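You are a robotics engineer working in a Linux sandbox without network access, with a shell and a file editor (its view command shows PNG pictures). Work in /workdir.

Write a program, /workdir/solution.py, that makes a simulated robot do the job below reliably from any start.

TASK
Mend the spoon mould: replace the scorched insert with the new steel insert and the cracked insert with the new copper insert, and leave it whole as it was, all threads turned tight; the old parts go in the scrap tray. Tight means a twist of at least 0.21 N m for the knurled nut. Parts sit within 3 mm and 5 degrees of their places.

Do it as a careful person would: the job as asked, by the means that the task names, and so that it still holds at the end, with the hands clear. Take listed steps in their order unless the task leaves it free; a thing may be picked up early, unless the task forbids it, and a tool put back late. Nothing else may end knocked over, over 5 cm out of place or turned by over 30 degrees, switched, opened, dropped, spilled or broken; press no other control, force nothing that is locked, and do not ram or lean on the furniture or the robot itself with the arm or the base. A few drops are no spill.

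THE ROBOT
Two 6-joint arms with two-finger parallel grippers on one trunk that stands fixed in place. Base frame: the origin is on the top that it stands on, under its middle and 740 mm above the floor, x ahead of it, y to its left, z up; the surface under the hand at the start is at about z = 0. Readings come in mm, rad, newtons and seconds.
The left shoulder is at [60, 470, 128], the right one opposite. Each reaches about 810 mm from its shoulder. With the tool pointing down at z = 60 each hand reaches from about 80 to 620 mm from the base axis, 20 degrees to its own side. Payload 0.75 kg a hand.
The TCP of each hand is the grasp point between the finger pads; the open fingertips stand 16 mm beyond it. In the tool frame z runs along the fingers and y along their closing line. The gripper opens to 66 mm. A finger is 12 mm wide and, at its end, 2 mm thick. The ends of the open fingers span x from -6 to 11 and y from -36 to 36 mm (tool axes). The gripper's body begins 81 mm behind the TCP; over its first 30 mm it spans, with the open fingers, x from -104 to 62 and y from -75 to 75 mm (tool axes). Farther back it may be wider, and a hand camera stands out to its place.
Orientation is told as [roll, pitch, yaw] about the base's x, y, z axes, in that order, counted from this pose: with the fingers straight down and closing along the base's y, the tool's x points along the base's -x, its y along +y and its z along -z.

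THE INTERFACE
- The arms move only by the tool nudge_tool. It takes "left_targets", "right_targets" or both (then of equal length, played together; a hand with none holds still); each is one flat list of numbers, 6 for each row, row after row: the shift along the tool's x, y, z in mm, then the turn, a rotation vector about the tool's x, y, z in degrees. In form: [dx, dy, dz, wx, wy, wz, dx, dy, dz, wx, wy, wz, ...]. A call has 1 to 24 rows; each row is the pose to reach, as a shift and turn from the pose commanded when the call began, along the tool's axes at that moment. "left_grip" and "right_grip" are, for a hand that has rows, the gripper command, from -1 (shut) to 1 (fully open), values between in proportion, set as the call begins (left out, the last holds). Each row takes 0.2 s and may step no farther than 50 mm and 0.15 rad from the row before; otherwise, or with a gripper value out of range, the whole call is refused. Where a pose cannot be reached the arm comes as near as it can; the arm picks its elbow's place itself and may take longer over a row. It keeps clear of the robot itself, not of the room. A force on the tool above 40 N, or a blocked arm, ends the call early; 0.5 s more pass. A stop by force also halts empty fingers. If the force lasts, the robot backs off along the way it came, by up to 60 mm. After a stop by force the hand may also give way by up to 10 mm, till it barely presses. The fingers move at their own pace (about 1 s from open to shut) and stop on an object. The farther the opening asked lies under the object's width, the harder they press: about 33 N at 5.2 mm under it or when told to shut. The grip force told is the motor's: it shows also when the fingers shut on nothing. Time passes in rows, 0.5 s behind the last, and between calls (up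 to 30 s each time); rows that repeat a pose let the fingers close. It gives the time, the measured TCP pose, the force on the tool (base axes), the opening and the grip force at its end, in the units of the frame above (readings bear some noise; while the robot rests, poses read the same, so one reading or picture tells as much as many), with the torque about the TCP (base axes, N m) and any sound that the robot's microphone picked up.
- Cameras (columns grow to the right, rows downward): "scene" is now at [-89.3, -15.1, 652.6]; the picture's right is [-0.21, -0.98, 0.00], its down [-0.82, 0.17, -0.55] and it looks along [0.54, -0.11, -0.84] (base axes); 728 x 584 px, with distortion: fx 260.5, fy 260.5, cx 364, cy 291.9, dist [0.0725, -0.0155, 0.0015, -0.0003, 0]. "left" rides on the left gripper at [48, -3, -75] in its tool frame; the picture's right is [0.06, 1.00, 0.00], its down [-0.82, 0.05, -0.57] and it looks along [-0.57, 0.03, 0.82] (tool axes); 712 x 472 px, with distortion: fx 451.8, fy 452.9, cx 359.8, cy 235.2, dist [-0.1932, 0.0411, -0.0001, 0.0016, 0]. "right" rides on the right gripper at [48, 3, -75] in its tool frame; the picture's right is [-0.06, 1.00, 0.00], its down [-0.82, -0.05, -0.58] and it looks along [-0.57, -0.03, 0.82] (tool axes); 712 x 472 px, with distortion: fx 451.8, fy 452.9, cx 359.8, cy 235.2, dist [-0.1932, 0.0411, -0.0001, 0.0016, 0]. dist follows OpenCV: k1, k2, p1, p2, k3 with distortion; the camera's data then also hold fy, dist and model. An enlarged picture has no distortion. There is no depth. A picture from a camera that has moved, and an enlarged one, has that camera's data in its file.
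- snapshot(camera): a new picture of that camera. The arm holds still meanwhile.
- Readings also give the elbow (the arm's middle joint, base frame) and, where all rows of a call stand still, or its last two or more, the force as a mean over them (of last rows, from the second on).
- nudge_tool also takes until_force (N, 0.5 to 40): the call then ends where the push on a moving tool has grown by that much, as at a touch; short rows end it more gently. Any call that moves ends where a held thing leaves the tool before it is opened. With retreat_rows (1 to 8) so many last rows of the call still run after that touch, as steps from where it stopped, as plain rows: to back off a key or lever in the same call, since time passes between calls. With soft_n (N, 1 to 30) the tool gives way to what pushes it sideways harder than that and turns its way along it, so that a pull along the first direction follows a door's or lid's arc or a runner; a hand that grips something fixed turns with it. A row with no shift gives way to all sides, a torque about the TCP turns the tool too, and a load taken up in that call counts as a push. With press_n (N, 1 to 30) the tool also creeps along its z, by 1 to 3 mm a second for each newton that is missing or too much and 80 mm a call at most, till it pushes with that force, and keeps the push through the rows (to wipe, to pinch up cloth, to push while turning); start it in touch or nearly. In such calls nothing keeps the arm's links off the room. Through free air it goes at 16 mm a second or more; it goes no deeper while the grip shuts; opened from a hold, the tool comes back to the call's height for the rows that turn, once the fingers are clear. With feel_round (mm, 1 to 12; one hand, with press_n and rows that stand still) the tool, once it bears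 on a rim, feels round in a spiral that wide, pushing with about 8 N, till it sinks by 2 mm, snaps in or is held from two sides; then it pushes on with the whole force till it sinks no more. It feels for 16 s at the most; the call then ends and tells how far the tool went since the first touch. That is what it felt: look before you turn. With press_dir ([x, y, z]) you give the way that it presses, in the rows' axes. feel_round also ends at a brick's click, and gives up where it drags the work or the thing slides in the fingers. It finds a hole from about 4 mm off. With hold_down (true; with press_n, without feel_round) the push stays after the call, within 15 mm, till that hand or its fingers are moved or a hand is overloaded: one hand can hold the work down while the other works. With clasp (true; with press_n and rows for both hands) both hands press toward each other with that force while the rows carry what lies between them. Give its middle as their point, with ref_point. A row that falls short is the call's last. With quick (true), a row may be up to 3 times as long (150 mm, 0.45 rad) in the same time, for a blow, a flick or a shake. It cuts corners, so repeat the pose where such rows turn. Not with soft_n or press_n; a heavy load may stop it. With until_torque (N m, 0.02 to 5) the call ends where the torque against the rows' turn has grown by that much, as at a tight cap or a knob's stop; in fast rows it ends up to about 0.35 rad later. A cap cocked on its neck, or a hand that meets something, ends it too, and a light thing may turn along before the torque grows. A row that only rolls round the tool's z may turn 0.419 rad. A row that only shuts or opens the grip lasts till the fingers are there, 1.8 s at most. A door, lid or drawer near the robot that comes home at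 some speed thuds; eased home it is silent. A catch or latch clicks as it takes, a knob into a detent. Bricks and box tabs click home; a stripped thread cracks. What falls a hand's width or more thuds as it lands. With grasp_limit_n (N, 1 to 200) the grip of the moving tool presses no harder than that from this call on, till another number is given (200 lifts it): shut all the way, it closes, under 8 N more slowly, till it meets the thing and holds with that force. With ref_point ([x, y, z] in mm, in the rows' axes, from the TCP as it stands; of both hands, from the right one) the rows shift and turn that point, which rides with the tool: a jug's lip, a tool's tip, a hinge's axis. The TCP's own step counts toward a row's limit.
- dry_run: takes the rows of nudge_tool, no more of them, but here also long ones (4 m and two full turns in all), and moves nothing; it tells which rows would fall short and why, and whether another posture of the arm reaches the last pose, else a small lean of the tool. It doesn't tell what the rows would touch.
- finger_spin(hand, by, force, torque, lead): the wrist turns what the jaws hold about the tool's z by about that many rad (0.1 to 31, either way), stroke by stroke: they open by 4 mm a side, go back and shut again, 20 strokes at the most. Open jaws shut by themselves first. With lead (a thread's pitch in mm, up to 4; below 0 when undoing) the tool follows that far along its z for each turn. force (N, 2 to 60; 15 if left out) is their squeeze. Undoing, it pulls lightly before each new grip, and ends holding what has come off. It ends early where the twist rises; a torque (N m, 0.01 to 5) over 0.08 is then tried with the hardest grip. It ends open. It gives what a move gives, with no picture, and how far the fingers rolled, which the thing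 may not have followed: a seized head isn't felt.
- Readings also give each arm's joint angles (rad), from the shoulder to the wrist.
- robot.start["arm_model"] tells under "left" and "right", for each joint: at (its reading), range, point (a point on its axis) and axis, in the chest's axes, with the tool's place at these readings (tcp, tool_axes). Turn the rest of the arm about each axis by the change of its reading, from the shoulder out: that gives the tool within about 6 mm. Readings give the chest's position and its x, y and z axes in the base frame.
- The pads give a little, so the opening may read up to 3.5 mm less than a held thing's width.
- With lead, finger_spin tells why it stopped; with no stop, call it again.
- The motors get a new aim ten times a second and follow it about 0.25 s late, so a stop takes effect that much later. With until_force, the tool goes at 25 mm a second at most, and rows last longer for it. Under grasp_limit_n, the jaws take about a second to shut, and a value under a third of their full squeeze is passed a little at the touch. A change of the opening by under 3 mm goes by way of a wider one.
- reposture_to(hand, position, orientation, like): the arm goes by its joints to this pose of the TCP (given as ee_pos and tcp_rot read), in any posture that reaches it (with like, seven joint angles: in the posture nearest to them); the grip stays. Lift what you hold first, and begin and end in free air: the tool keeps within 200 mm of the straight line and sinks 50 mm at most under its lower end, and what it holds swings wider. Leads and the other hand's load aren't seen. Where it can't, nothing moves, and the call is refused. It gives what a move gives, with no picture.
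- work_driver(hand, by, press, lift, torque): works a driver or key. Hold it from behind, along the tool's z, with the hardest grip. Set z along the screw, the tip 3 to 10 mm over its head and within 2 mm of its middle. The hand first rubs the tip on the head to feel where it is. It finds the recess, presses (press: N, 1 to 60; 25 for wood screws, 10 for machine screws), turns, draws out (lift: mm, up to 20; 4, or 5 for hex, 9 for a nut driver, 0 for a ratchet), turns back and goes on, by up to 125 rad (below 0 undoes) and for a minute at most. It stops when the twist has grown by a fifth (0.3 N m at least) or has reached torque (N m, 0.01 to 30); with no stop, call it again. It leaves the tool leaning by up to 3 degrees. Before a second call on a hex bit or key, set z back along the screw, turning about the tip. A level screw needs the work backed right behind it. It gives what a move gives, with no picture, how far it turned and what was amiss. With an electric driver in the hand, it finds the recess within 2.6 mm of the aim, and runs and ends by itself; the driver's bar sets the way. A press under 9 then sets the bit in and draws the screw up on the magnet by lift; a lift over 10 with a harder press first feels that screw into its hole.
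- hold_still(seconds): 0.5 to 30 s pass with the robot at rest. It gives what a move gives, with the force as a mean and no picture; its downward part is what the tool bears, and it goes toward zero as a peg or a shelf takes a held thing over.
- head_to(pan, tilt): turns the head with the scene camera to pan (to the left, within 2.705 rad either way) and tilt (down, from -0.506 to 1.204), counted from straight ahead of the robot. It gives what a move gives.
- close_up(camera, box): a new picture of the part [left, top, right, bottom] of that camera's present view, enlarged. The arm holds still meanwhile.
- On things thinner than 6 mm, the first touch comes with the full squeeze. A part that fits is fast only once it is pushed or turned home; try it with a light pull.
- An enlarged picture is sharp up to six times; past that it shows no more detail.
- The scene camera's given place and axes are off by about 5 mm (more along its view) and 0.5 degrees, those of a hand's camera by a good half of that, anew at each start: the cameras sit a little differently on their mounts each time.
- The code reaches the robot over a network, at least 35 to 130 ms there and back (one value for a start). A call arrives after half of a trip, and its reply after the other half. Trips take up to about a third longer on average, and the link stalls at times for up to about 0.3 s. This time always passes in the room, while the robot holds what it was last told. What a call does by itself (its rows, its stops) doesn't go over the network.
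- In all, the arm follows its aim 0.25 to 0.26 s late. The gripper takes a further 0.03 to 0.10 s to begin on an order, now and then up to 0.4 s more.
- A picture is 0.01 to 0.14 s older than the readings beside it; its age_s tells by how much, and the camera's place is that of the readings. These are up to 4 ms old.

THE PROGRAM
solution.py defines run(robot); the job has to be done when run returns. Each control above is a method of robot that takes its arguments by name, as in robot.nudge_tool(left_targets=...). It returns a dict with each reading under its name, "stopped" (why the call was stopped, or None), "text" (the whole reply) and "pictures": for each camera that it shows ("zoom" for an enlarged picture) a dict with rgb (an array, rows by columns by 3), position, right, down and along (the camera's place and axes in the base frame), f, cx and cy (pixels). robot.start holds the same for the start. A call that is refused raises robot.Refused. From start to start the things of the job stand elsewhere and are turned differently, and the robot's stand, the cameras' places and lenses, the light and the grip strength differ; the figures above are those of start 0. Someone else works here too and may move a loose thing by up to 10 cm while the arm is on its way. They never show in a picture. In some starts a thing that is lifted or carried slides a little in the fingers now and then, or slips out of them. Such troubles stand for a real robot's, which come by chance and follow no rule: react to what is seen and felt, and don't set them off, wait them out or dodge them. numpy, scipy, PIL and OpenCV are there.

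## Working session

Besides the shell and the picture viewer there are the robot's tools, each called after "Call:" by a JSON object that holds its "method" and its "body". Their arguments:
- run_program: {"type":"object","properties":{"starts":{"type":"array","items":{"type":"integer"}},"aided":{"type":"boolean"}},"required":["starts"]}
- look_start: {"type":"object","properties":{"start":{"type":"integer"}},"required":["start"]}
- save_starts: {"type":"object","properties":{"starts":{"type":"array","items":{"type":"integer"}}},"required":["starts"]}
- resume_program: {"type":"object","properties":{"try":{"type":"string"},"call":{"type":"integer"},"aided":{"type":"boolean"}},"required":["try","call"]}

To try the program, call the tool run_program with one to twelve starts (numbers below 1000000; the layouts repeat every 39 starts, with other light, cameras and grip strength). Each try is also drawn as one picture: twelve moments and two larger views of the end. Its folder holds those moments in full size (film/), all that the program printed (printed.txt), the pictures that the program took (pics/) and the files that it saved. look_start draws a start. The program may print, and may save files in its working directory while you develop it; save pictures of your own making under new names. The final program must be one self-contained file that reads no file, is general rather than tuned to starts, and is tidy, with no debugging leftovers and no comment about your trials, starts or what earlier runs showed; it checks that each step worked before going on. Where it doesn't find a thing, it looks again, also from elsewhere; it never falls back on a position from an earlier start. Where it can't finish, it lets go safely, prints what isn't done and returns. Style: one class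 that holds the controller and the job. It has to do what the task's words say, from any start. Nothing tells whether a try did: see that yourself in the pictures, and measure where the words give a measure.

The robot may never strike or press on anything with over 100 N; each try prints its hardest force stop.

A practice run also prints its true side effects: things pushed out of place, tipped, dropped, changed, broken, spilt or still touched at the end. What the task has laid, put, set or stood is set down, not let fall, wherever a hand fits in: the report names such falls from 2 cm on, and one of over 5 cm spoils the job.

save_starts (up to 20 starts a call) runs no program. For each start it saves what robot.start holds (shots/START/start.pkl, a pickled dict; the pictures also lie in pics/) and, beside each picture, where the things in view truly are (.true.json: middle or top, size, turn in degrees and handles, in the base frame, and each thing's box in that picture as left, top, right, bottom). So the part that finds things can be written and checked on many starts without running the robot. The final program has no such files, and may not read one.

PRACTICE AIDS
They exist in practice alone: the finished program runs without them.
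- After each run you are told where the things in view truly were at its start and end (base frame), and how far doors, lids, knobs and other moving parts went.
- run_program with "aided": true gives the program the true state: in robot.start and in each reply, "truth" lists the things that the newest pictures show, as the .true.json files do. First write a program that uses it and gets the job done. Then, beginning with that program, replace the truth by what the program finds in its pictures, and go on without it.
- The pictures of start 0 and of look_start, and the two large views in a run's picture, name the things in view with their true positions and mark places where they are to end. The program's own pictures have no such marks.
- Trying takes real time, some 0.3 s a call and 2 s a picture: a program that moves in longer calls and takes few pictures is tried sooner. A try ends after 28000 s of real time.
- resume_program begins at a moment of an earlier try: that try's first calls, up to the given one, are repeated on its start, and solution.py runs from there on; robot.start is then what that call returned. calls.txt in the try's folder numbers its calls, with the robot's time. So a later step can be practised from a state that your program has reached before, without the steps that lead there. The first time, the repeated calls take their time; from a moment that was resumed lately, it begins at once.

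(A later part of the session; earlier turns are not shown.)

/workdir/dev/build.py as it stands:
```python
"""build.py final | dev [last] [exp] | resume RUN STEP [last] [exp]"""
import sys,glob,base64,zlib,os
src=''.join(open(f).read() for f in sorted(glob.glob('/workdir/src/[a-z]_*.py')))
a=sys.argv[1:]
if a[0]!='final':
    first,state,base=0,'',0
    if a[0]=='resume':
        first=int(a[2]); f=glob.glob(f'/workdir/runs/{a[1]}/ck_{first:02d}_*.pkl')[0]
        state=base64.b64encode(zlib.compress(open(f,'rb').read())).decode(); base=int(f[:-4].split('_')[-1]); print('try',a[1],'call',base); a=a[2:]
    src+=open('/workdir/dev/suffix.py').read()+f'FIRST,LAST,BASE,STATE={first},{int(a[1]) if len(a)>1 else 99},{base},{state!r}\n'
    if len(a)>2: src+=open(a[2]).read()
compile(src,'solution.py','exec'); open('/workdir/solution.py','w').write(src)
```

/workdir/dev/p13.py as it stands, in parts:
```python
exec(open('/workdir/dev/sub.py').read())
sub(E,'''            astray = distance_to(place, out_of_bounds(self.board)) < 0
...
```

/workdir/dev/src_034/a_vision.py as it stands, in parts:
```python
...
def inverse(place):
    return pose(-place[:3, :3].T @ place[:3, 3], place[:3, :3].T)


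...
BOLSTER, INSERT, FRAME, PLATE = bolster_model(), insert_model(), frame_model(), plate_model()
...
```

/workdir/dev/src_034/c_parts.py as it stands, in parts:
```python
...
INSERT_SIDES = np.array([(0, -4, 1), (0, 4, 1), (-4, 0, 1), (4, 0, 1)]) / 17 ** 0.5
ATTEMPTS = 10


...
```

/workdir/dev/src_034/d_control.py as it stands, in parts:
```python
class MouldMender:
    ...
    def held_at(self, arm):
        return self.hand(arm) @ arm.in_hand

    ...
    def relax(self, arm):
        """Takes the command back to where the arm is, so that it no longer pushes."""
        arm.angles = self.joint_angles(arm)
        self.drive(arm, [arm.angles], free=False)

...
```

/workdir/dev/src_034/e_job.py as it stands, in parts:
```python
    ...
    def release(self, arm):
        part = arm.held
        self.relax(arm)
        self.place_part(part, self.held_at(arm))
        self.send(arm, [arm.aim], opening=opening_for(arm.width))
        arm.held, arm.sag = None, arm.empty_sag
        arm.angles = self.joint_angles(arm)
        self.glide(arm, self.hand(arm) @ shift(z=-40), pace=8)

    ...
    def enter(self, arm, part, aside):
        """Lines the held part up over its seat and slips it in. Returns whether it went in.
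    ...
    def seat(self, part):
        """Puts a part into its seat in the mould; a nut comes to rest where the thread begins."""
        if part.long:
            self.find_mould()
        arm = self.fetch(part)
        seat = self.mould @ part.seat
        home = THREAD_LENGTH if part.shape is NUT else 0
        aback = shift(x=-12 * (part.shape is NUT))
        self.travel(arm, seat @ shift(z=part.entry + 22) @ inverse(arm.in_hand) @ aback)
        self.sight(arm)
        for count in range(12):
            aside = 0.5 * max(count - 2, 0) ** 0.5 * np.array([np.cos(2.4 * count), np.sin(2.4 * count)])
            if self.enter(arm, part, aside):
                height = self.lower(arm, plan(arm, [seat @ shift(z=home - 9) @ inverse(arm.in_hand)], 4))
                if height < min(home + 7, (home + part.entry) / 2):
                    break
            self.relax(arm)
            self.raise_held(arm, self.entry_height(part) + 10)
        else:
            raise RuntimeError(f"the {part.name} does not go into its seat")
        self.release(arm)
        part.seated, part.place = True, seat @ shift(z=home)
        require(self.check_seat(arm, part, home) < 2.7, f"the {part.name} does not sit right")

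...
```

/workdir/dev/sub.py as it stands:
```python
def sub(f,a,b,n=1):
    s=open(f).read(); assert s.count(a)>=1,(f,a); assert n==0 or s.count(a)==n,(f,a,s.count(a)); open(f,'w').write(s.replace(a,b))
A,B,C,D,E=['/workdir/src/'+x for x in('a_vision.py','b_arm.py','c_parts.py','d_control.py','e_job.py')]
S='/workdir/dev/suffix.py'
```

```bash
cd /workdir && cat > dev/p14.py <<'E'
exec(open('/workdir/dev/sub.py').read())
sub(E,'''        """Puts a part into its seat in the mould; a nut comes to rest where the thread begins."""
''','''        """Puts a part into its seat in the mould; a nut comes to rest where the thread begins.

        Where one end of an insert hangs on the pocket's rim, the aim goes toward its lower end.
        """
''')
sub(E,'''        for count in range(12):
            aside = 0.5 * max(count - 2, 0) ** 0.5 * np.array([np.cos(2.4 * count), np.sin(2.4 * count)])
            if self.enter(arm, part, aside):
''','''        ahead = INSERT_LEAD * (part.shape is INSERT)
        for count in range(12):
            aside = 0.5 * max(count - 2, 0) ** 0.5 * np.array([np.cos(2.4 * count), np.sin(2.4 * count)])
            if self.enter(arm, part, aside + [ahead, 0]):
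''')
sub(E,'''                    break
            self.relax(arm)
''','''                    break
            slope = (inverse(seat) @ self.held_at(arm))[0, 2]
            if part.shape is INSERT and abs(slope) > 0.035:
                ahead = np.clip(ahead + 12 * slope, -3, 3)
            self.relax(arm)
''')
sub(C,'''ATTEMPTS = 10
''','''INSERT_LEAD = 0.8  # the hand's camera sees a held insert about this much too far from itself
ATTEMPTS = 10
''')
E
python dev/p14.py && diff -r src dev/src_034; python dev/build.py resume 035_start30 8 9
```

```text
diff -r src/c_parts.py dev/src_034/c_parts.py
13d12
< INSERT_LEAD = 0.8  # the hand's camera sees a held insert about this much too far from itself
diff -r src/e_job.py dev/src_034/e_job.py
584,587c584
<         """Puts a part into its seat in the mould; a nut comes to rest where the thread begins.
< 
<         Where one end of an insert hangs on the pocket's rim, the aim goes toward its lower end.
<         """
---
>         """Puts a part into its seat in the mould; a nut comes to rest where the thread begins."""
596d592
<         ahead = INSERT_LEAD * (part.shape is INSERT)
599c595
<             if self.enter(arm, part, aside + [ahead, 0]):
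---
>             if self.enter(arm, part, aside):
603,605d598
<             slope = (inverse(seat) @ self.held_at(arm))[0, 2]
<             if part.shape is INSERT and abs(slope) > 0.035:
<                 ahead = np.clip(ahead + 12 * slope, -3, 3)
try 035_start30 call 261
```

```bash
cd /workdir && python - <<'E'
exec(open('/workdir/dev/sub.py').read())
sub(C,"INSERT_LEAD = 0.8  # the hand's camera sees a held insert about this much too far from itself","INSERT_LEAD = 0.8  # along its pocket, a held insert looks this much nearer the hand's camera than it is")
E
awk 'length>105' src/*.py; python dev/build.py resume 035_start30 8 9
```

```text
try 035_start30 call 261
```

Call:
{"method": "resume_program", "body": {"try": "035_start30", "call": 261, "aided": true}}

```text
start 30: the program ran to its end; ended at 440 s after 35 calls; force stops 0; side effects: none; picture: runs/036_start30/film.png
truly, at the start (base frame, mm): mould bolster middle [305.0, -188.0, 45.0], turned -96.0 degrees; steel insert middle [199.0, -66.0, 17.0], turned -81.0 degrees; copper insert middle [236.0, 85.0, 17.0], turned -78.0 degrees; retainer frame middle [305.0, -188.0, 43.0], turned -96.0 degrees; sprue plate middle [305.0, -188.0, 63.0], turned -96.0 degrees; knurled nut middle [316.0, -87.0, 75.0], turned -96.0 degrees; knurled nut middle [295.0, -290.0, 75.0], turned -96.0 degrees; mould scrap top [299.0, -417.0, 10.0], turned -88.0 degrees; scrap tray middle [299.0, -417.0, 21.0], turned -88.0 degrees; red spoon case middle [367.0, 350.0, 10.0], turned 178.0 degrees; yellow spoon case middle [488.0, 310.0, 10.0], turned -174.0 degrees; green spoon case middle [627.0, 410.0, 10.0], turned 172.0 degrees; blue t-shirt middle [331.0, -701.0, 22.0], its own corners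 (two of the hem, then the upper outer ends) [[490.0, -810.0, 40.0], [221.0, -801.0, 34.0], [174.0, -678.0, 20.0], [469.0, -655.0, 36.0]], the middle of its top edge [296.0, -576.0, 44.0], 23% lying open; service board middle [291.0, -182.0, 3.0], turned -88.0 degrees; laundry basket middle [335.0, -700.0, 25.0], turned -90.0 degrees; mould leaflet middle [553.0, -112.0, 133.0], turned -83.0 degrees
truly, at the end (base frame, mm): mould bolster middle [305.0, -188.0, 45.0], turned -96.0 degrees; steel insert middle [310.0, -146.0, 39.0], turned -96.0 degrees; copper insert middle [236.0, 85.0, 17.0], turned -78.0 degrees; retainer frame middle [129.0, -223.0, 8.0], turned -89.0 degrees; sprue plate middle [19.0, -206.0, 13.0], turned -90.0 degrees; knurled nut middle [288.0, -12.0, 15.0], turned 115.0 degrees; knurled nut middle [127.0, -43.0, 9.0], turned -175.0 degrees; scorched insert middle [267.0, -419.0, 21.0], turned -87.0 degrees; cracked insert middle [301.0, -231.0, 39.0], turned -96.0 degrees; mould scrap top [300.0, -417.0, 10.0], turned -88.0 degrees; service board middle [291.0, -182.0, 3.0], turned -88.0 degrees; mould leaflet middle [553.0, -112.0, 133.0], turned -83.0 degrees; red spoon case middle [367.0, 350.0, 10.0], turned 178.0 degrees; scrap tray middle [300.0, -417.0, 21.0], turned -88.0 degrees; yellow spoon case middle [488.0, 310.0, 10.0], turned -174.0 degrees; green spoon case middle [627.0, 410.0, 10.0], turned 172.0 degrees
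The mould is mended.
calls 35 clock 439.5 real 684
```

```bash
cd /workdir && grep -E 'grip|sight|feel|PRINT|observe' runs/036_start30/log.txt | cut -c1-200; python dev/build.py final && python dev/lint.py && diff solution.py dev/final_034.py; awk 'length>105' solution.py; cp solution.py dev/final_037.py; rm -rf dev/src_037; cp -r src dev/src_037
```

```text
   2   409 p1  observe steel insert 0.56 [-110.6 -118.     0.8] [-0.9 -0.1 15. ] TRUE [-110.3 -118.2    0. ] yaw 15 tilt 0
   4   412 p2  observe steel insert 0.66 [-111.  -117.8    0.2] [-0.5 -0.1 15.1] TRUE [-110.3 -118.2    0. ] yaw 15 tilt 0
  15   422 p2  feel True plan [  5.  10.  15.] got [  3.9   9.   14.7] F [-11 -12 -13]
  16   422 p3  grip ['0.67'] [-0.9 -0.1 -2.3] [ 0.1 -0.3  0. ] w 33.7 at [-109.9 -117.3   18.4] [ 0.  -0.4 14.9] TRUE [-109.3 -118.1   17. ] yaw 15 tilt 1
  18   426 p4  grip ['0.75'] [-0.9 -0.1 -2.2] [ 0.1 -0.3 -0.1] w 33.7 at [-43.4  -0.   60.3] [ 0.5  1.1  0. ] TRUE [-42.3   0.6  58. ] yaw 0 tilt 2
  18   426 p4  sight right ['0.75', '0.81'] fix [-0.1 -1.  -0.2] [ 0.2 -0.2  0.1] held [-42.5   0.1  60.1] [ 0.7  1.3  0.1] TRUE [-42.3   0.6  58. ] yaw 0 tilt 2
  21   428 p5  grip ['0.66'] [-0.9 -0.1 -2.2] [-0.  -0.3 -0. ] w 33.7 at [-43.    1.2  35. ] [ 0.5  0.8  0.1] TRUE [-43.3   0.5  34. ] yaw 0 tilt 1
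  21   428 p5  sight right ['0.66', '0.74'] fix [-0.4 -0.6  0.2] [ 0.3  0.  -0.1] held [-42.5   0.9  35.2] [ 0.5  1.1 -0. ] TRUE [-43.3   0.5  34. ] yaw 0 tilt 1
  27   434 p5  feel True plan [ -6.  -9. -12. -15.] got [ -5.   -5.4 -11.1 -11.3] F [ 2  4  2  6]
  28   434 p6  grip ['0.64'] [-0.9 -0.1 -2.3] [ 0.4 -0.4 -0.1] w 33.7 at [-41.4  -0.4  22.7] [ 0.1 -0.   0.2] TRUE [-42.2  -0.4  22. ] yaw 0 tilt 0
  29   435 p6  feel False plan [-6.8] got [-0.5] F [ 17]
  30   435 p7  grip ['0.68'] [-0.8 -0.  -2.4] [ 0.5 -0.5 -0.2] w 33.7 at [-41.4  -0.1  22.4] [ 0.2  0.   0.3] TRUE [-42.3   0.6  22. ] yaw 0 tilt 0
  35   440 p8  sight right ['0.67'] fix [ 0.4  0.9  0.4] [-0.6  0.  -0.1]
  35   440 p8  observe steel insert 0.59 [-42.9   0.3  22.4] [ 0.4  0.1 -0.1] TRUE [-42.3   0.6  22. ] yaw 0 tilt 0
  35   440 p8 PRINT The mould is mended.
  35   440 p8 PRINT calls 35 clock 439.5 real 684
unused top []
unused methods ['__init__']
unknown self set()
unused fields []
2074 lines ['print(', 'print(', 'print(', 'print(', 'print(', 'print(', 'print(', 'print(', 'print(', 'print(']
747d746
< INSERT_LEAD = 0.8  # along its pocket, a held insert looks this much nearer the hand's camera than it is
1858,1861c1857
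<         """Puts a part into its seat in the mould; a nut comes to rest where the thread begins.
< 
<         Where one end of an insert hangs on the pocket's rim, the aim goes toward its lower end.
<         """
---
>         """Puts a part into its seat in the mould; a nut comes to rest where the thread begins."""
1870d1865
<         ahead = INSERT_LEAD * (part.shape is INSERT)
1873c1868
<             if self.enter(arm, part, aside + [ahead, 0]):
---
>             if self.enter(arm, part, aside):
1877,1879d1871
<             slope = (inverse(seat) @ self.held_at(arm))[0, 2]
<             if part.shape is INSERT and abs(slope) > 0.035:
<                 ahead = np.clip(ahead + 12 * slope, -3, 3)
```

Call:
{"method": "run_program", "body": {"starts": [32,33,34,35,36,37,38,200,209,213,225,237], "aided": false}}

```text
start 32: the program ran to its end; ended at 1141 s after 828 calls; force stops 0; side effects: none; picture: runs/037_start32/film.png
truly, at the start (base frame, mm): mould bolster middle [322.0, -177.0, 45.0], turned -100.0 degrees; steel insert middle [298.0, -4.0, 17.0], turned -180.0 degrees; copper insert middle [397.0, 127.0, 17.0], turned -178.0 degrees; retainer frame middle [322.0, -177.0, 43.0], turned -100.0 degrees; sprue plate middle [322.0, -177.0, 63.0], turned -100.0 degrees; knurled nut middle [340.0, -76.0, 75.0], turned -100.0 degrees; knurled nut middle [304.0, -277.0, 75.0], turned -100.0 degrees; mould scrap top [316.0, -390.0, 10.0], turned -89.0 degrees; red spoon case middle [367.0, 350.0, 10.0], turned 178.0 degrees; yellow spoon case middle [488.0, 310.0, 10.0], turned -174.0 degrees; green spoon case middle [627.0, 410.0, 10.0], turned 172.0 degrees; scrap tray middle [316.0, -390.0, 21.0], turned -89.0 degrees; service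 board middle [312.0, -155.0, 3.0], turned -89.0 degrees; mould leaflet middle [548.0, -130.0, 133.0], turned -94.0 degrees
truly, at the end (base frame, mm): mould bolster middle [322.0, -177.0, 45.0], turned -100.0 degrees; copper insert middle [314.0, -219.0, 39.0], turned -100.0 degrees; retainer frame middle [322.0, -177.0, 43.0], turned -100.0 degrees; sprue plate middle [322.0, -177.0, 63.0], turned -100.0 degrees; knurled nut middle [339.0, -77.0, 75.0], turned -52.0 degrees; knurled nut middle [304.0, -278.0, 75.0], turned -94.0 degrees; scorched insert middle [284.0, -388.0, 21.0], turned -89.0 degrees; cracked insert middle [348.0, -388.0, 21.0], turned -89.0 degrees; mould scrap top [317.0, -390.0, 10.0], turned -89.0 degrees; scrap tray middle [317.0, -390.0, 21.0], turned -89.0 degrees; red spoon case middle [367.0, 350.0, 10.0], turned 178.0 degrees; yellow spoon case middle [488.0, 310.0, 10.0], turned -174.0 degrees; blue t-shirt middle [331.0, -700.0, 22.0], its own corners (two of the hem, then the upper outer ends) [[491.0, -810.0, 40.0], [221.0, -801.0, 34.0], [174.0, -678.0, 20.0], [469.0, -654.0, 36.0]], the middle of its top edge [297.0, -576.0, 44.0], 23% lying open; laundry basket middle [335.0, -700.0, 25.0], turned -90.0 degrees; service board middle [312.0, -156.0, 3.0], turned -89.0 degrees; green spoon case middle [627.0, 410.0, 10.0], turned 172.0 degrees
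The mould is mended.

start 33: the program ran to its end; ended at 2133 s after 1250 calls; force stops 0; side effects: none; picture: runs/037_start33/film.png
truly, at the start (base frame, mm): mould bolster middle [277.0, -152.0, 45.0], turned -88.0 degrees; steel insert middle [201.0, 174.0, 17.0], turned -131.0 degrees; copper insert middle [380.0, 167.0, 17.0], turned -152.0 degrees; retainer frame middle [277.0, -152.0, 43.0], turned -88.0 degrees; sprue plate middle [277.0, -152.0, 63.0], turned -88.0 degrees; knurled nut middle [273.0, -50.0, 75.0], turned -88.0 degrees; knurled nut middle [281.0, -254.0, 75.0], turned -88.0 degrees; mould scrap top [275.0, -367.0, 10.0], turned -93.0 degrees; red spoon case middle [367.0, 400.0, 10.0], turned 178.0 degrees; yellow spoon case middle [488.0, 360.0, 10.0], turned -174.0 degrees; scrap tray middle [275.0, -367.0, 21.0], turned -93.0 degrees; blue t-shirt middle [331.0, -651.0, 22.0], its own corners (two of the hem, then the upper outer ends) [[490.0, -760.0, 40.0], [221.0, -751.0, 34.0], [174.0, -628.0, 20.0], [469.0, -605.0, 36.0]], the middle of its top edge [296.0, -526.0, 44.0], 23% lying open; laundry basket middle [335.0, -650.0, 25.0], turned -90.0 degrees; green spoon case middle [627.0, 460.0, 10.0], turned 172.0 degrees; mould leaflet middle [549.0, -138.0, 133.0], turned -91.0 degrees; service board middle [286.0, -132.0, 3.0], turned -93.0 degrees
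truly, at the end (base frame, mm): mould bolster middle [276.0, -151.0, 45.0], turned -88.0 degrees; copper insert middle [278.0, -194.0, 39.0], turned -88.0 degrees; retainer frame middle [276.0, -151.0, 43.0], turned -88.0 degrees; sprue plate middle [276.0, -151.0, 63.0], turned -88.0 degrees; knurled nut middle [272.0, -49.0, 75.0], turned 77.0 degrees; knurled nut middle [280.0, -253.0, 75.0], turned -171.0 degrees; scorched insert middle [241.0, -364.0, 21.0], turned -93.0 degrees; cracked insert middle [306.0, -367.0, 21.0], turned -93.0 degrees; mould scrap top [274.0, -366.0, 10.0], turned -93.0 degrees; scrap tray middle [274.0, -366.0, 21.0], turned -93.0 degrees; red spoon case middle [367.0, 400.0, 10.0], turned 178.0 degrees; blue t-shirt middle [331.0, -651.0, 22.0], its own corners (two of the hem, then the upper outer ends) [[490.0, -760.0, 40.0], [221.0, -751.0, 34.0], [174.0, -628.0, 20.0], [469.0, -605.0, 36.0]], the middle of its top edge [296.0, -526.0, 44.0], 23% lying open; yellow spoon case middle [488.0, 360.0, 10.0], turned -174.0 degrees; laundry basket middle [335.0, -650.0, 25.0], turned -90.0 degrees; service board middle [286.0, -131.0, 3.0], turned -93.0 degrees; green spoon case middle [627.0, 460.0, 10.0], turned 172.0 degrees
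While taking off the sprue plate: the right arm was stopped in row 9 (right hand): the held thing left the tool; the commanded pose is now the measured one.
While taking off the sprue plate: the sprue plate can't be set upright.
While taking off the sprue plate: the sprue plate can't be set upright.
While taking off the sprue plate: the sprue plate is stuck.
The mould is mended.

start 34: the program ran to its end; ended at 1137 s after 813 calls; force stops 0; side effects: none; picture: runs/037_start34/film.png
truly, at the start (base frame, mm): mould bolster middle [290.0, -173.0, 45.0], turned -92.0 degrees; steel insert middle [192.0, 152.0, 16.0], turned -45.0 degrees; copper insert middle [300.0, 65.0, 17.0], turned 89.0 degrees; retainer frame middle [290.0, -173.0, 43.0], turned -92.0 degrees; sprue plate middle [290.0, -173.0, 63.0], turned -92.0 degrees; knurled nut middle [293.0, -71.0, 75.0], turned -92.0 degrees; knurled nut middle [286.0, -275.0, 75.0], turned -92.0 degrees; mould scrap top [310.0, -397.0, 10.0], turned -86.0 degrees; red spoon case middle [367.0, 350.0, 10.0], turned 178.0 degrees; yellow spoon case middle [488.0, 310.0, 10.0], turned -174.0 degrees; green spoon case middle [627.0, 410.0, 10.0], turned 172.0 degrees; scrap tray middle [310.0, -397.0, 21.0], turned -86.0 degrees; mould leaflet middle [525.0, -181.0, 133.0], turned -90.0 degrees; service board middle [293.0, -163.0, 3.0], turned -86.0 degrees; blue t-shirt middle [331.0, -700.0, 22.0], its own corners (two of the hem, then the upper outer ends) [[491.0, -810.0, 40.0], [221.0, -801.0, 34.0], [174.0, -678.0, 20.0], [469.0, -654.0, 36.0]], the middle of its top edge [297.0, -576.0, 44.0], 23% lying open
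truly, at the end (base frame, mm): mould bolster middle [290.0, -173.0, 45.0], turned -92.0 degrees; copper insert middle [288.0, -216.0, 39.0], turned -92.0 degrees; retainer frame middle [290.0, -172.0, 43.0], turned -92.0 degrees; sprue plate middle [290.0, -173.0, 63.0], turned -92.0 degrees; knurled nut middle [293.0, -71.0, 75.0], turned -11.0 degrees; knurled nut middle [286.0, -275.0, 75.0], turned -102.0 degrees; scorched insert middle [277.0, -399.0, 21.0], turned -86.0 degrees; cracked insert middle [341.0, -394.0, 21.0], turned -86.0 degrees; mould scrap top [310.0, -397.0, 10.0], turned -86.0 degrees; scrap tray middle [310.0, -397.0, 21.0], turned -86.0 degrees; red spoon case middle [367.0, 350.0, 10.0], turned 178.0 degrees; yellow spoon case middle [488.0, 310.0, 10.0], turned -174.0 degrees; blue t-shirt middle [331.0, -700.0, 22.0], its own corners (two of the hem, then the upper outer ends) [[491.0, -810.0, 40.0], [221.0, -801.0, 34.0], [174.0, -678.0, 20.0], [469.0, -654.0, 36.0]], the middle of its top edge [297.0, -576.0, 44.0], 23% lying open; laundry basket middle [335.0, -700.0, 25.0], turned -90.0 degrees; service board middle [293.0, -163.0, 3.0], turned -86.0 degrees; mould leaflet middle [525.0, -181.0, 133.0], turned -90.0 degrees
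While fitting the steel insert: the steel insert is not where it was.
The mould is mended.

start 35: the program ran to its end; ended at 1141 s after 828 calls; force stops 0; side effects: none; picture: runs/037_start35/film.png
truly, at the start (base frame, mm): mould bolster middle [327.0, -68.0, 45.0], turned -88.0 degrees; steel insert middle [262.0, 189.0, 17.0], turned 176.0 degrees; copper insert middle [159.0, 74.0, 11.0], turned 165.0 degrees; retainer frame middle [327.0, -68.0, 43.0], turned -88.0 degrees; sprue plate middle [327.0, -68.0, 63.0], turned -88.0 degrees; knurled nut middle [323.0, 34.0, 75.0], turned -88.0 degrees; knurled nut middle [331.0, -170.0, 75.0], turned -88.0 degrees; mould scrap top [302.0, -335.0, 10.0], turned -90.0 degrees; mould leaflet middle [513.0, -24.0, 133.0], turned -89.0 degrees; scrap tray middle [302.0, -335.0, 21.0], turned -90.0 degrees; service board middle [302.0, -100.0, 3.0], turned -90.0 degrees; blue t-shirt middle [331.0, -651.0, 22.0], its own corners (two of the hem, then the upper outer ends) [[490.0, -760.0, 40.0], [221.0, -751.0, 34.0], [174.0, -628.0, 20.0], [469.0, -605.0, 36.0]], the middle of its top edge [296.0, -526.0, 44.0], 23% lying open; laundry basket middle [335.0, -650.0, 25.0], turned -90.0 degrees; yellow spoon case middle [488.0, 360.0, 10.0], turned -174.0 degrees; red spoon case middle [367.0, 400.0, 10.0], turned 178.0 degrees
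truly, at the end (base frame, mm): mould bolster middle [327.0, -68.0, 45.0], turned -88.0 degrees; retainer frame middle [327.0, -68.0, 43.0], turned -88.0 degrees; sprue plate middle [326.0, -67.0, 63.0], turned -88.0 degrees; knurled nut middle [323.0, 34.0, 75.0], turned -50.0 degrees; knurled nut middle [330.0, -170.0, 75.0], turned 168.0 degrees; scorched insert middle [267.0, -333.0, 21.0], turned -90.0 degrees; cracked insert middle [333.0, -334.0, 21.0], turned -90.0 degrees; mould scrap top [302.0, -335.0, 10.0], turned -90.0 degrees; red spoon case middle [367.0, 400.0, 10.0], turned 178.0 degrees; scrap tray middle [302.0, -335.0, 21.0], turned -90.0 degrees; blue t-shirt middle [331.0, -651.0, 22.0], its own corners (two of the hem, then the upper outer ends) [[490.0, -760.0, 40.0], [221.0, -751.0, 34.0], [174.0, -628.0, 20.0], [469.0, -605.0, 36.0]], the middle of its top edge [296.0, -526.0, 44.0], 23% lying open; yellow spoon case middle [488.0, 360.0, 10.0], turned -174.0 degrees; laundry basket middle [335.0, -650.0, 25.0], turned -90.0 degrees; green spoon case middle [627.0, 460.0, 10.0], turned 172.0 degrees; service board middle [302.0, -100.0, 3.0], turned -90.0 degrees
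The mould is mended.

start 36: the program ran to its end; ended at 1232 s after 916 calls; force stops 0; side effects: none; picture: runs/037_start36/film.png
truly, at the start (base frame, mm): mould bolster middle [298.0, -112.0, 45.0], turned -88.0 degrees; steel insert middle [176.0, 6.0, 15.0], turned 43.0 degrees; copper insert middle [415.0, 100.0, 15.0], turned 12.0 degrees; retainer frame middle [298.0, -112.0, 43.0], turned -88.0 degrees; sprue plate middle [298.0, -112.0, 63.0], turned -88.0 degrees; knurled nut middle [294.0, -10.0, 75.0], turned -88.0 degrees; knurled nut middle [302.0, -214.0, 75.0], turned -88.0 degrees; mould scrap top [276.0, -343.0, 10.0], turned 101.0 degrees; service board middle [302.0, -150.0, 3.0], turned -90.0 degrees; scrap tray middle [276.0, -343.0, 21.0], turned 101.0 degrees; mould leaflet middle [547.0, -178.0, 133.0], turned -84.0 degrees; red spoon case middle [367.0, 350.0, 10.0], turned 178.0 degrees; yellow spoon case middle [488.0, 310.0, 10.0], turned -174.0 degrees
truly, at the end (base frame, mm): mould bolster middle [297.0, -112.0, 45.0], turned -88.0 degrees; steel insert middle [296.0, -69.0, 39.0], turned -88.0 degrees; copper insert middle [299.0, -155.0, 39.0], turned -88.0 degrees; retainer frame middle [298.0, -112.0, 43.0], turned -88.0 degrees; sprue plate middle [297.0, -112.0, 63.0], turned -88.0 degrees; knurled nut middle [293.0, -10.0, 75.0], turned -91.0 degrees; knurled nut middle [301.0, -214.0, 75.0], turned -28.0 degrees; scorched insert middle [243.0, -347.0, 21.0], turned -78.0 degrees; cracked insert middle [307.0, -336.0, 21.0], turned -79.0 degrees; mould scrap top [276.0, -343.0, 10.0], turned 101.0 degrees; scrap tray middle [276.0, -343.0, 21.0], turned 101.0 degrees; red spoon case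 middle [367.0, 350.0, 10.0], turned 178.0 degrees; yellow spoon case middle [488.0, 310.0, 10.0], turned -174.0 degrees; blue t-shirt middle [331.0, -701.0, 22.0], its own corners (two of the hem, then the upper outer ends) [[490.0, -810.0, 40.0], [221.0, -801.0, 34.0], [174.0, -678.0, 20.0], [469.0, -655.0, 36.0]], the middle of its top edge [296.0, -576.0, 44.0], 23% lying open; laundry basket middle [335.0, -700.0, 25.0], turned -90.0 degrees; service board middle [302.0, -150.0, 3.0], turned -90.0 degrees
The mould is mended.

start 37: the program ran to its end; ended at 1296 s after 904 calls; force stops 0; side effects: none; picture: runs/037_start37/film.png
truly, at the start (base frame, mm): mould bolster middle [293.0, -154.0, 45.0], turned -80.0 degrees; steel insert middle [275.0, 114.0, 17.0], turned -140.0 degrees; copper insert middle [376.0, 111.0, 17.0], turned -114.0 degrees; retainer frame middle [293.0, -154.0, 43.0], turned -80.0 degrees; sprue plate middle [293.0, -154.0, 63.0], turned -80.0 degrees; knurled nut middle [277.0, -53.0, 75.0], turned -80.0 degrees; knurled nut middle [310.0, -254.0, 75.0], turned -80.0 degrees; mould scrap top [292.0, -418.0, 10.0], turned -91.0 degrees; scrap tray middle [292.0, -418.0, 21.0], turned -91.0 degrees; red spoon case middle [367.0, 350.0, 10.0], turned 178.0 degrees; yellow spoon case middle [488.0, 310.0, 10.0], turned -174.0 degrees; green spoon case middle [627.0, 410.0, 10.0], turned 172.0 degrees; service board middle [298.0, -183.0, 3.0], turned -91.0 degrees; blue t-shirt middle [331.0, -701.0, 22.0], its own corners (two of the hem, then the upper outer ends) [[490.0, -810.0, 40.0], [221.0, -801.0, 34.0], [174.0, -678.0, 20.0], [469.0, -655.0, 36.0]], the middle of its top edge [296.0, -576.0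, 44.0], 23% lying open; laundry basket middle [335.0, -700.0, 25.0], turned -90.0 degrees; mould leaflet middle [555.0, -158.0, 133.0], turned -99.0 degrees
truly, at the end (base frame, mm): mould bolster middle [293.0, -154.0, 45.0], turned -81.0 degrees; steel insert middle [287.0, -111.0, 39.0], turned -81.0 degrees; copper insert middle [301.0, -196.0, 39.0], turned -80.0 degrees; retainer frame middle [294.0, -153.0, 43.0], turned -80.0 degrees; sprue plate middle [294.0, -154.0, 63.0], turned -80.0 degrees; knurled nut middle [277.0, -53.0, 75.0], turned 104.0 degrees; knurled nut middle [310.0, -254.0, 75.0], turned -128.0 degrees; scorched insert middle [259.0, -415.0, 21.0], turned -91.0 degrees; cracked insert middle [322.0, -417.0, 21.0], turned -91.0 degrees; mould scrap top [292.0, -418.0, 10.0], turned -91.0 degrees; scrap tray middle [292.0, -418.0, 21.0], turned -91.0 degrees; red spoon case middle [367.0, 350.0, 10.0], turned 178.0 degrees; yellow spoon case middle [488.0, 310.0, 10.0], turned -174.0 degrees; blue t-shirt middle [331.0, -701.0, 22.0], its own corners (two of the hem, then the upper outer ends) [[490.0, -810.0, 40.0], [221.0, -801.0, 34.0], [174.0, -678.0, 20.0], [469.0, -655.0, 36.0]], the middle of its top edge [296.0, -576.0, 44.0], 23% lying open; laundry basket middle [335.0, -700.0, 25.0], turned -90.0 degrees; service board middle [298.0, -183.0, 3.0], turned -91.0 degrees
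While taking off the retainer frame: the right arm was stopped in row 1 (right hand): the held thing left the tool; the commanded pose is now the measured one.
The mould is mended.

start 38: the program ran to its end; ended at 1367 s after 1076 calls; force stops 0; side effects: none; picture: runs/037_start38/film.png
truly, at the start (base frame, mm): mould bolster middle [255.0, -123.0, 45.0], turned -90.0 degrees; steel insert middle [238.0, 233.0, 15.0], turned -31.0 degrees; copper insert middle [378.0, 123.0, 17.0], turned 51.0 degrees; retainer frame middle [255.0, -123.0, 43.0], turned -90.0 degrees; sprue plate middle [255.0, -123.0, 63.0], turned -90.0 degrees; knurled nut middle [255.0, -21.0, 75.0], turned -90.0 degrees; knurled nut middle [256.0, -225.0, 75.0], turned -90.0 degrees; mould scrap top [296.0, -336.0, 10.0], turned -89.0 degrees; red spoon case middle [367.0, 400.0, 10.0], turned 178.0 degrees; yellow spoon case middle [488.0, 360.0, 10.0], turned -174.0 degrees; scrap tray middle [296.0, -336.0, 21.0], turned -89.0 degrees; blue t-shirt middle [331.0, -651.0, 22.0], its own corners (two of the hem, then the upper outer ends) [[490.0, -760.0, 40.0], [221.0, -751.0, 34.0], [174.0, -628.0, 20.0], [469.0, -605.0, 36.0]], the middle of its top edge [296.0, -526.0, 44.0], 23% lying open; laundry basket middle [335.0, -650.0, 25.0], turned -90.0 degrees; green spoon case middle [627.0, 460.0, 10.0], turned 172.0 degrees; service board middle [291.0, -101.0, 3.0], turned -89.0 degrees; mould leaflet middle [549.0, -73.0, 133.0], turned -86.0 degrees
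truly, at the end (base frame, mm): mould bolster middle [249.0, -112.0, 45.0], turned -88.0 degrees; steel insert middle [248.0, -69.0, 39.0], turned -88.0 degrees; copper insert middle [251.0, -155.0, 39.0], turned -88.0 degrees; retainer frame middle [250.0, -112.0, 43.0], turned -88.0 degrees; sprue plate middle [250.0, -112.0, 63.0], turned -88.0 degrees; knurled nut middle [246.0, -10.0, 75.0], turned 37.0 degrees; knurled nut middle [253.0, -214.0, 75.0], turned -72.0 degrees; scorched insert middle [264.0, -336.0, 21.0], turned -88.0 degrees; cracked insert middle [329.0, -334.0, 21.0], turned -88.0 degrees; mould scrap top [297.0, -335.0, 10.0], turned -89.0 degrees; red spoon case middle [367.0, 400.0, 10.0], turned 178.0 degrees; scrap tray middle [297.0, -335.0, 21.0], turned -89.0 degrees; yellow spoon case middle [488.0, 360.0, 10.0], turned -174.0 degrees; blue t-shirt middle [331.0, -651.0, 22.0], its own corners (two of the hem, then the upper outer ends) [[490.0, -760.0, 40.0], [221.0, -751.0, 34.0], [174.0, -628.0, 20.0], [469.0, -605.0, 36.0]], the middle of its top edge [296.0, -526.0, 44.0], 23% lying open; laundry basket middle [335.0, -650.0, 25.0], turned -90.0 degrees; green spoon case middle [627.0, 460.0, 10.0], turned 172.0 degrees
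While fitting the left nut: the left nut does not sit right.
While fitting the left nut: the left nut does not turn.
While fitting the left nut: the left nut does not sit right.
While fitting the left nut: the left nut does not turn.
The mould is mended.

start 200: the program ran to its end; ended at 1124 s after 825 calls; force stops 0; side effects: none; picture: runs/037_start200/film.png
truly, at the start (base frame, mm): mould bolster middle [300.0, -137.0, 45.0], turned -85.0 degrees; steel insert middle [266.0, 207.0, 16.0], turned -116.0 degrees; copper insert middle [387.0, 72.0, 17.0], turned -168.0 degrees; retainer frame middle [300.0, -137.0, 43.0], turned -85.0 degrees; sprue plate middle [300.0, -137.0, 63.0], turned -85.0 degrees; knurled nut middle [292.0, -35.0, 75.0], turned -85.0 degrees; knurled nut middle [309.0, -238.0, 75.0], turned -85.0 degrees; mould scrap top [294.0, -356.0, 10.0], turned -89.0 degrees; service board middle [290.0, -121.0, 3.0], turned -89.0 degrees; scrap tray middle [294.0, -356.0, 21.0], turned -89.0 degrees; mould leaflet middle [549.0, -41.0, 133.0], turned -93.0 degrees; red spoon case middle [367.0, 350.0, 10.0], turned 178.0 degrees; yellow spoon case middle [488.0, 310.0, 10.0], turned -174.0 degrees; blue t-shirt middle [331.0, -700.0, 22.0], its own corners (two of the hem, then the upper outer ends) [[491.0, -810.0, 40.0], [221.0, -801.0, 34.0], [174.0, -678.0, 20.0], [469.0, -654.0, 36.0]], the middle of its top edge [297.0, -576.0, 44.0], 23% lying open; laundry basket middle [335.0, -700.0, 25.0], turned -90.0 degrees
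truly, at the end (base frame, mm): mould bolster middle [300.0, -137.0, 45.0], turned -85.0 degrees; steel insert middle [296.0, -95.0, 39.0], turned -86.0 degrees; copper insert middle [303.0, -180.0, 39.0], turned -85.0 degrees; retainer frame middle [299.0, -138.0, 43.0], turned -85.0 degrees; sprue plate middle [300.0, -138.0, 63.0], turned -85.0 degrees; knurled nut middle [291.0, -36.0, 75.0], turned 46.0 degrees; knurled nut middle [308.0, -239.0, 75.0], turned -28.0 degrees; scorched insert middle [259.0, -356.0, 21.0], turned -89.0 degrees; cracked insert middle [326.0, -355.0, 21.0], turned -89.0 degrees; mould scrap top [294.0, -356.0, 10.0], turned -89.0 degrees; scrap tray middle [294.0, -356.0, 21.0], turned -89.0 degrees; red spoon case middle [367.0, 350.0, 10.0], turned 178.0 degrees; yellow spoon case middle [488.0, 310.0, 10.0], turned -174.0 degrees; blue t-shirt middle [331.0, -700.0, 22.0], its own corners (two of the hem, then the upper outer ends) [[491.0, -810.0, 40.0], [221.0, -801.0, 34.0], [174.0, -678.0, 20.0], [469.0, -654.0, 36.0]], the middle of its top edge [297.0, -576.0, 44.0], 23% lying open; laundry basket middle [335.0, -700.0, 25.0], turned -90.0 degrees; service board middle [289.0, -121.0, 3.0], turned -89.0 degrees
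The mould is mended.

start 209: the program ran to its end; ended at 1105 s after 793 calls; force stops 0; side effects: none; picture: runs/037_start209/film.png
truly, at the start (base frame, mm): mould bolster middle [318.0, -108.0, 45.0], turned -87.0 degrees; steel insert middle [195.0, -28.0, 16.0], turned 162.0 degrees; copper insert middle [183.0, 108.0, 15.0], turned 149.0 degrees; retainer frame middle [318.0, -108.0, 43.0], turned -87.0 degrees; sprue plate middle [318.0, -108.0, 63.0], turned -87.0 degrees; knurled nut middle [314.0, -6.0, 75.0], turned -87.0 degrees; knurled nut middle [323.0, -210.0, 75.0], turned -87.0 degrees; mould scrap top [326.0, -392.0, 10.0], turned -87.0 degrees; red spoon case middle [367.0, 350.0, 10.0], turned 178.0 degrees; yellow spoon case middle [488.0, 310.0, 10.0], turned -174.0 degrees; green spoon case middle [627.0, 410.0, 10.0], turned 172.0 degrees; scrap tray middle [326.0, -392.0, 21.0], turned -87.0 degrees; service board middle [313.0, -157.0, 3.0], turned -87.0 degrees; mould leaflet middle [552.0, -117.0, 133.0], turned -88.0 degrees
truly, at the end (base frame, mm): mould bolster middle [317.0, -109.0, 45.0], turned -87.0 degrees; copper insert middle [319.0, -152.0, 39.0], turned -87.0 degrees; retainer frame middle [318.0, -109.0, 43.0], turned -87.0 degrees; sprue plate middle [317.0, -109.0, 63.0], turned -88.0 degrees; knurled nut middle [313.0, -7.0, 75.0], turned -133.0 degrees; knurled nut middle [322.0, -211.0, 75.0], turned -168.0 degrees; scorched insert middle [292.0, -395.0, 21.0], turned -87.0 degrees; cracked insert middle [358.0, -389.0, 21.0], turned -87.0 degrees; mould scrap top [325.0, -393.0, 10.0], turned -87.0 degrees; scrap tray middle [325.0, -393.0, 21.0], turned -87.0 degrees; red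 spoon case middle [367.0, 350.0, 10.0], turned 178.0 degrees; yellow spoon case middle [488.0, 310.0, 10.0], turned -174.0 degrees; blue t-shirt middle [331.0, -701.0, 22.0], its own corners (two of the hem, then the upper outer ends) [[490.0, -810.0, 40.0], [221.0, -801.0, 34.0], [174.0, -678.0, 20.0], [469.0, -655.0, 36.0]], the middle of its top edge [296.0, -576.0, 44.0], 23% lying open; laundry basket middle [335.0, -700.0, 25.0], turned -90.0 degrees; service board middle [313.0, -158.0, 3.0], turned -87.0 degrees; green spoon case middle [627.0, 410.0, 10.0], turned 172.0 degrees
The mould is mended.

start 213: the program ran to its end; ended at 1322 s after 1035 calls; force stops 0; side effects: none; picture: runs/037_start213/film.png
truly, at the start (base frame, mm): mould bolster middle [294.0, -78.0, 45.0], turned -99.0 degrees; steel insert middle [128.0, 65.0, 11.0], turned -153.0 degrees; copper insert middle [329.0, 216.0, 17.0], turned 178.0 degrees; retainer frame middle [294.0, -78.0, 43.0], turned -99.0 degrees; sprue plate middle [294.0, -78.0, 63.0], turned -99.0 degrees; knurled nut middle [309.0, 23.0, 75.0], turned -99.0 degrees; knurled nut middle [278.0, -179.0, 75.0], turned -99.0 degrees; mould scrap top [273.0, -299.0, 10.0], turned -92.0 degrees; service board middle [282.0, -65.0, 3.0], turned -92.0 degrees; blue t-shirt middle [331.0, -651.0, 22.0], its own corners (two of the hem, then the upper outer ends) [[490.0, -760.0, 40.0], [221.0, -751.0, 34.0], [174.0, -628.0, 20.0], [469.0, -605.0, 36.0]], the middle of its top edge [296.0, -526.0, 44.0], 23% lying open; laundry basket middle [335.0, -650.0, 25.0], turned -90.0 degrees; scrap tray middle [273.0, -299.0, 21.0], turned -92.0 degrees; mould leaflet middle [555.0, -146.0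, 133.0], turned -80.0 degrees
truly, at the end (base frame, mm): mould bolster middle [294.0, -77.0, 45.0], turned -99.0 degrees; retainer frame middle [294.0, -76.0, 43.0], turned -98.0 degrees; sprue plate middle [294.0, -76.0, 63.0], turned -99.0 degrees; knurled nut middle [309.0, 24.0, 75.0], turned -73.0 degrees; knurled nut middle [279.0, -178.0, 75.0], turned -98.0 degrees; scorched insert middle [240.0, -298.0, 21.0], turned -92.0 degrees; cracked insert middle [305.0, -300.0, 21.0], turned -92.0 degrees; mould scrap top [274.0, -298.0, 10.0], turned -92.0 degrees; red spoon case middle [367.0, 400.0, 10.0], turned 178.0 degrees; scrap tray middle [274.0, -298.0, 21.0], turned -92.0 degrees; blue t-shirt middle [331.0, -651.0, 22.0], its own corners (two of the hem, then the upper outer ends) [[490.0, -760.0, 40.0], [221.0, -751.0, 34.0], [174.0, -628.0, 20.0], [469.0, -605.0, 36.0]], the middle of its top edge [296.0, -526.0, 44.0], 23% lying open; laundry basket middle [335.0, -650.0, 25.0], turned -90.0 degrees; yellow spoon case middle [488.0, 360.0, 10.0], turned -174.0 degrees; green spoon case middle [627.0, 460.0, 10.0], turned 172.0 degrees; mould leaflet middle [555.0, -146.0, 133.0], turned -80.0 degrees; service board middle [282.0, -64.0, 3.0], turned -92.0 degrees
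The mould is mended.

start 225: the program ran to its end; ended at 1240 s after 960 calls; force stops 0; side effects: none; picture: runs/037_start225/film.png
truly, at the start (base frame, mm): mould bolster middle [305.0, -188.0, 45.0], turned -96.0 degrees; steel insert middle [199.0, -66.0, 17.0], turned -81.0 degrees; copper insert middle [236.0, 85.0, 17.0], turned -78.0 degrees; retainer frame middle [305.0, -188.0, 43.0], turned -96.0 degrees; sprue plate middle [305.0, -188.0, 63.0], turned -96.0 degrees; knurled nut middle [316.0, -87.0, 75.0], turned -96.0 degrees; knurled nut middle [295.0, -290.0, 75.0], turned -96.0 degrees; mould scrap top [300.0, -417.0, 10.0], turned -88.0 degrees; scrap tray middle [300.0, -417.0, 21.0], turned -88.0 degrees; red spoon case middle [367.0, 350.0, 10.0], turned 178.0 degrees; yellow spoon case middle [488.0, 310.0, 10.0], turned -174.0 degrees; blue t-shirt middle [331.0, -700.0, 22.0], its own corners (two of the hem, then the upper outer ends) [[491.0, -810.0, 40.0], [221.0, -801.0, 34.0], [174.0, -678.0, 20.0], [469.0, -654.0, 36.0]], the middle of its top edge [297.0, -576.0, 44.0], 23% lying open; laundry basket middle [335.0, -700.0, 25.0], turned -90.0 degrees; green spoon case middle [627.0, 410.0, 10.0], turned 172.0 degrees; service board middle [291.0, -182.0, 3.0], turned -88.0 degrees
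truly, at the end (base frame, mm): mould bolster middle [306.0, -187.0, 45.0], turned -96.0 degrees; steel insert middle [310.0, -144.0, 39.0], turned -96.0 degrees; copper insert middle [301.0, -230.0, 39.0], turned -96.0 degrees; retainer frame middle [306.0, -187.0, 43.0], turned -96.0 degrees; sprue plate middle [305.0, -187.0, 63.0], turned -96.0 degrees; knurled nut middle [316.0, -86.0, 75.0], turned 40.0 degrees; knurled nut middle [295.0, -289.0, 75.0], turned -178.0 degrees; scorched insert middle [268.0, -415.0, 21.0], turned -87.0 degrees; cracked insert middle [332.0, -413.0, 21.0], turned -87.0 degrees; mould scrap top [300.0, -416.0, 10.0], turned -88.0 degrees; scrap tray middle [300.0, -416.0, 21.0], turned -88.0 degrees; red spoon case middle [367.0, 350.0, 10.0], turned 178.0 degrees; yellow spoon case middle [488.0, 310.0, 10.0], turned -174.0 degrees; blue t-shirt middle [331.0, -700.0, 22.0], its own corners (two of the hem, then the upper outer ends) [[491.0, -810.0, 40.0], [221.0, -801.0, 34.0], [174.0, -678.0, 20.0], [469.0, -654.0, 36.0]], the middle of its top edge [297.0, -576.0, 44.0], 23% lying open; laundry basket middle [335.0, -700.0, 25.0], turned -90.0 degrees; service board middle [291.0, -181.0, 3.0], turned -88.0 degrees
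While fitting the retainer frame: the retainer frame is not where it was.
While fitting the retainer frame: the retainer frame is not seen in the hand.
The mould is mended.

start 237: the program ran to its end; ended at 1182 s after 845 calls; force stops 0; side effects: none; picture: runs/037_start237/film.png
truly, at the start (base frame, mm): mould bolster middle [317.0, -106.0, 45.0], turned -81.0 degrees; steel insert middle [194.0, -172.0, 16.0], turned 176.0 degrees; copper insert middle [300.0, 142.0, 17.0], turned 50.0 degrees; retainer frame middle [317.0, -106.0, 43.0], turned -81.0 degrees; sprue plate middle [317.0, -106.0, 63.0], turned -81.0 degrees; knurled nut middle [302.0, -5.0, 75.0], turned -81.0 degrees; knurled nut middle [332.0, -207.0, 75.0], turned -81.0 degrees; mould scrap top [324.0, -349.0, 10.0], turned 16.0 degrees; mould leaflet middle [544.0, -249.0, 133.0], turned -90.0 degrees; scrap tray middle [324.0, -349.0, 21.0], turned 16.0 degrees; red spoon case middle [367.0, 350.0, 10.0], turned 178.0 degrees; service board middle [306.0, -158.0, 3.0], turned -91.0 degrees; yellow spoon case middle [488.0, 310.0, 10.0], turned -174.0 degrees; green spoon case middle [627.0, 410.0, 10.0], turned 172.0 degrees
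truly, at the end (base frame, mm): mould bolster middle [318.0, -105.0, 45.0], turned -82.0 degrees; copper insert middle [324.0, -147.0, 39.0], turned -82.0 degrees; retainer frame middle [318.0, -104.0, 43.0], turned -82.0 degrees; sprue plate middle [318.0, -104.0, 63.0], turned -82.0 degrees; knurled nut middle [303.0, -4.0, 75.0], turned -86.0 degrees; knurled nut middle [333.0, -206.0, 75.0], turned 82.0 degrees; scorched insert middle [316.0, -319.0, 21.0], turned -164.0 degrees; cracked insert middle [334.0, -380.0, 21.0], turned -164.0 degrees; mould scrap top [324.0, -348.0, 10.0], turned 16.0 degrees; scrap tray middle [324.0, -348.0, 21.0], turned 16.0 degrees; red spoon case middle [367.0, 350.0, 10.0], turned 178.0 degrees; yellow spoon case middle [488.0, 310.0, 10.0], turned -174.0 degrees; mould leaflet middle [544.0, -249.0, 133.0], turned -90.0 degrees; blue t-shirt middle [331.0, -700.0, 22.0], its own corners (two of the hem, then the upper outer ends) [[491.0, -810.0, 40.0], [221.0, -801.0, 34.0], [174.0, -678.0, 20.0], [469.0, -654.0, 36.0]], the middle of its top edge [297.0, -576.0, 44.0], 23% lying open; laundry basket middle [335.0, -700.0, 25.0], turned -90.0 degrees; service board middle [307.0, -157.0, 3.0], turned -91.0 degrees
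The mould is mended.
```

```bash
cd /workdir && cmp solution.py dev/final_037.py && echo same; cat dev/t43.py; head -c 1200 runs/037_start38/calls.txt; echo; ls runs/037_start38 runs/037_start38/film; ls runs/037_start38/pics/*.png | wc -l
```

```text
same
exec(open('/workdir/dev/lib.py').read())
M={20:(275,-82,-93),21:(328,-167,-82),22:(314,-159,-83),23:(270,-145,-82),24:(284,-156,-89),25:(295,-119,-88),26:(282,-149,-78),27:(308,-116,-83),28:(288,-66,-84),29:(289,-95,-90),30:(306,-188,-96),31:(314,-140,-101)}
ims=[]
for k,(x,y,a) in M.items():
    run=f'034_start{k}'; m=shift(x,y,6)@turn('z',a); got=None
    for f in [f for f in files(run) if 'zoom' in f]:
        v=loadpic(f); P=pixels_of(v,moved(m,[(0,0,40)]))[0]
        if np.abs(P-[v.width/2,v.height/2]).max()>90: continue
        r=colour_share(v,'copper',INSERT,m@shift(43,0,22)); l=colour_share(v,'brown',INSERT,m@shift(-43,0,22))
        if r>.35 and l<.2: got=got or (f,v,P)
    if not got: print(run,'none'); continue
    f,v,P=got; P=P.astype(int)
    ims.append(label(np.ascontiguousarray(v.rgb[max(0,P[1]-90):P[1]+90,max(0,P[0]-200):P[0]+200,::-1]),'%d %s'%(k,os.path.basename(f))))
sheet(ims,4,1)
1 0.8 s reposture_to
2 2.8 s nudge_tool
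3 2.8 s snapshot
4 4.4 s reposture_to
5 6.3 s nudge_tool
6 6.4 s snapshot
7 8.1 s head_to
8 8.1 s snapshot
9 8.2 s close_up
10 8.5 s close_up
11 8.9 s close_up
12 9.5 s close_up
13 11.3 s close_up
14 11.6 s close_up
15 11.9 s close_up
16 12.3 s close_up
17 14.7 s close_up
18 15.2 s close_up
19 15.6 s close_up
20 16.1 s close_up
21 17.7 s close_up
22 22.4 s nudge_tool
23 22.4 s snapshot
24 27.3 s nudge_tool
25 31.7 s nudge_tool
26 31.8 s snapshot
27 39.5 s nudge_tool
28 41.9 s nudge_tool
29 42.0 s snapshot
30 44.1 s nudge_tool
31 44.1 s snapshot
32 45.4 s nudge_tool
33 46.3 s nudge_tool
34 47.7 s nudge_tool
35 48.6 s nudge_tool
36 49.4 s nudge_tool
37 50.4 s nudge_tool
38 51.3 s nudge_tool
39 55.1 s nudge_tool
40 56.1 s nudge_tool
41 59.8 s nudge_tool
42 60.9 s nudge_tool
43 61.9 s nudge_tool
44 65.6 s nudge_tool
45 66.6 s nudge_tool
46 70.3 s nudge_tool
47 71.3 s nudge_tool
48 72.4 s nudge_tool
49 76.2 s nudge_tool
50 77.2 s nudge_tool
51 80.9 s nudge_tool
52 81.9 s nudge_tool
53 82.9 s nudge_tool
54 86.6 s nudge_tool
55 87.6 s nudge_tool
56 91.3 s nudge_tool
57 92.3 s nudge_tool
58 96.1 s nudge_tool
59 97.0 s nudge_tool
60 100.8 s nudge_tool
runs/037_start38:
calls.txt
film
film.png
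pics
printed.txt
solution.py

runs/037_start38/film:
00_0s.png
01_50s.png
02_88s.png
03_156s.png
04_221s.png
05_336s.png
06_466s.png
07_673s.png
08_786s.png
09_972s.png
10_1140s.png
11_1367s.png
214
```

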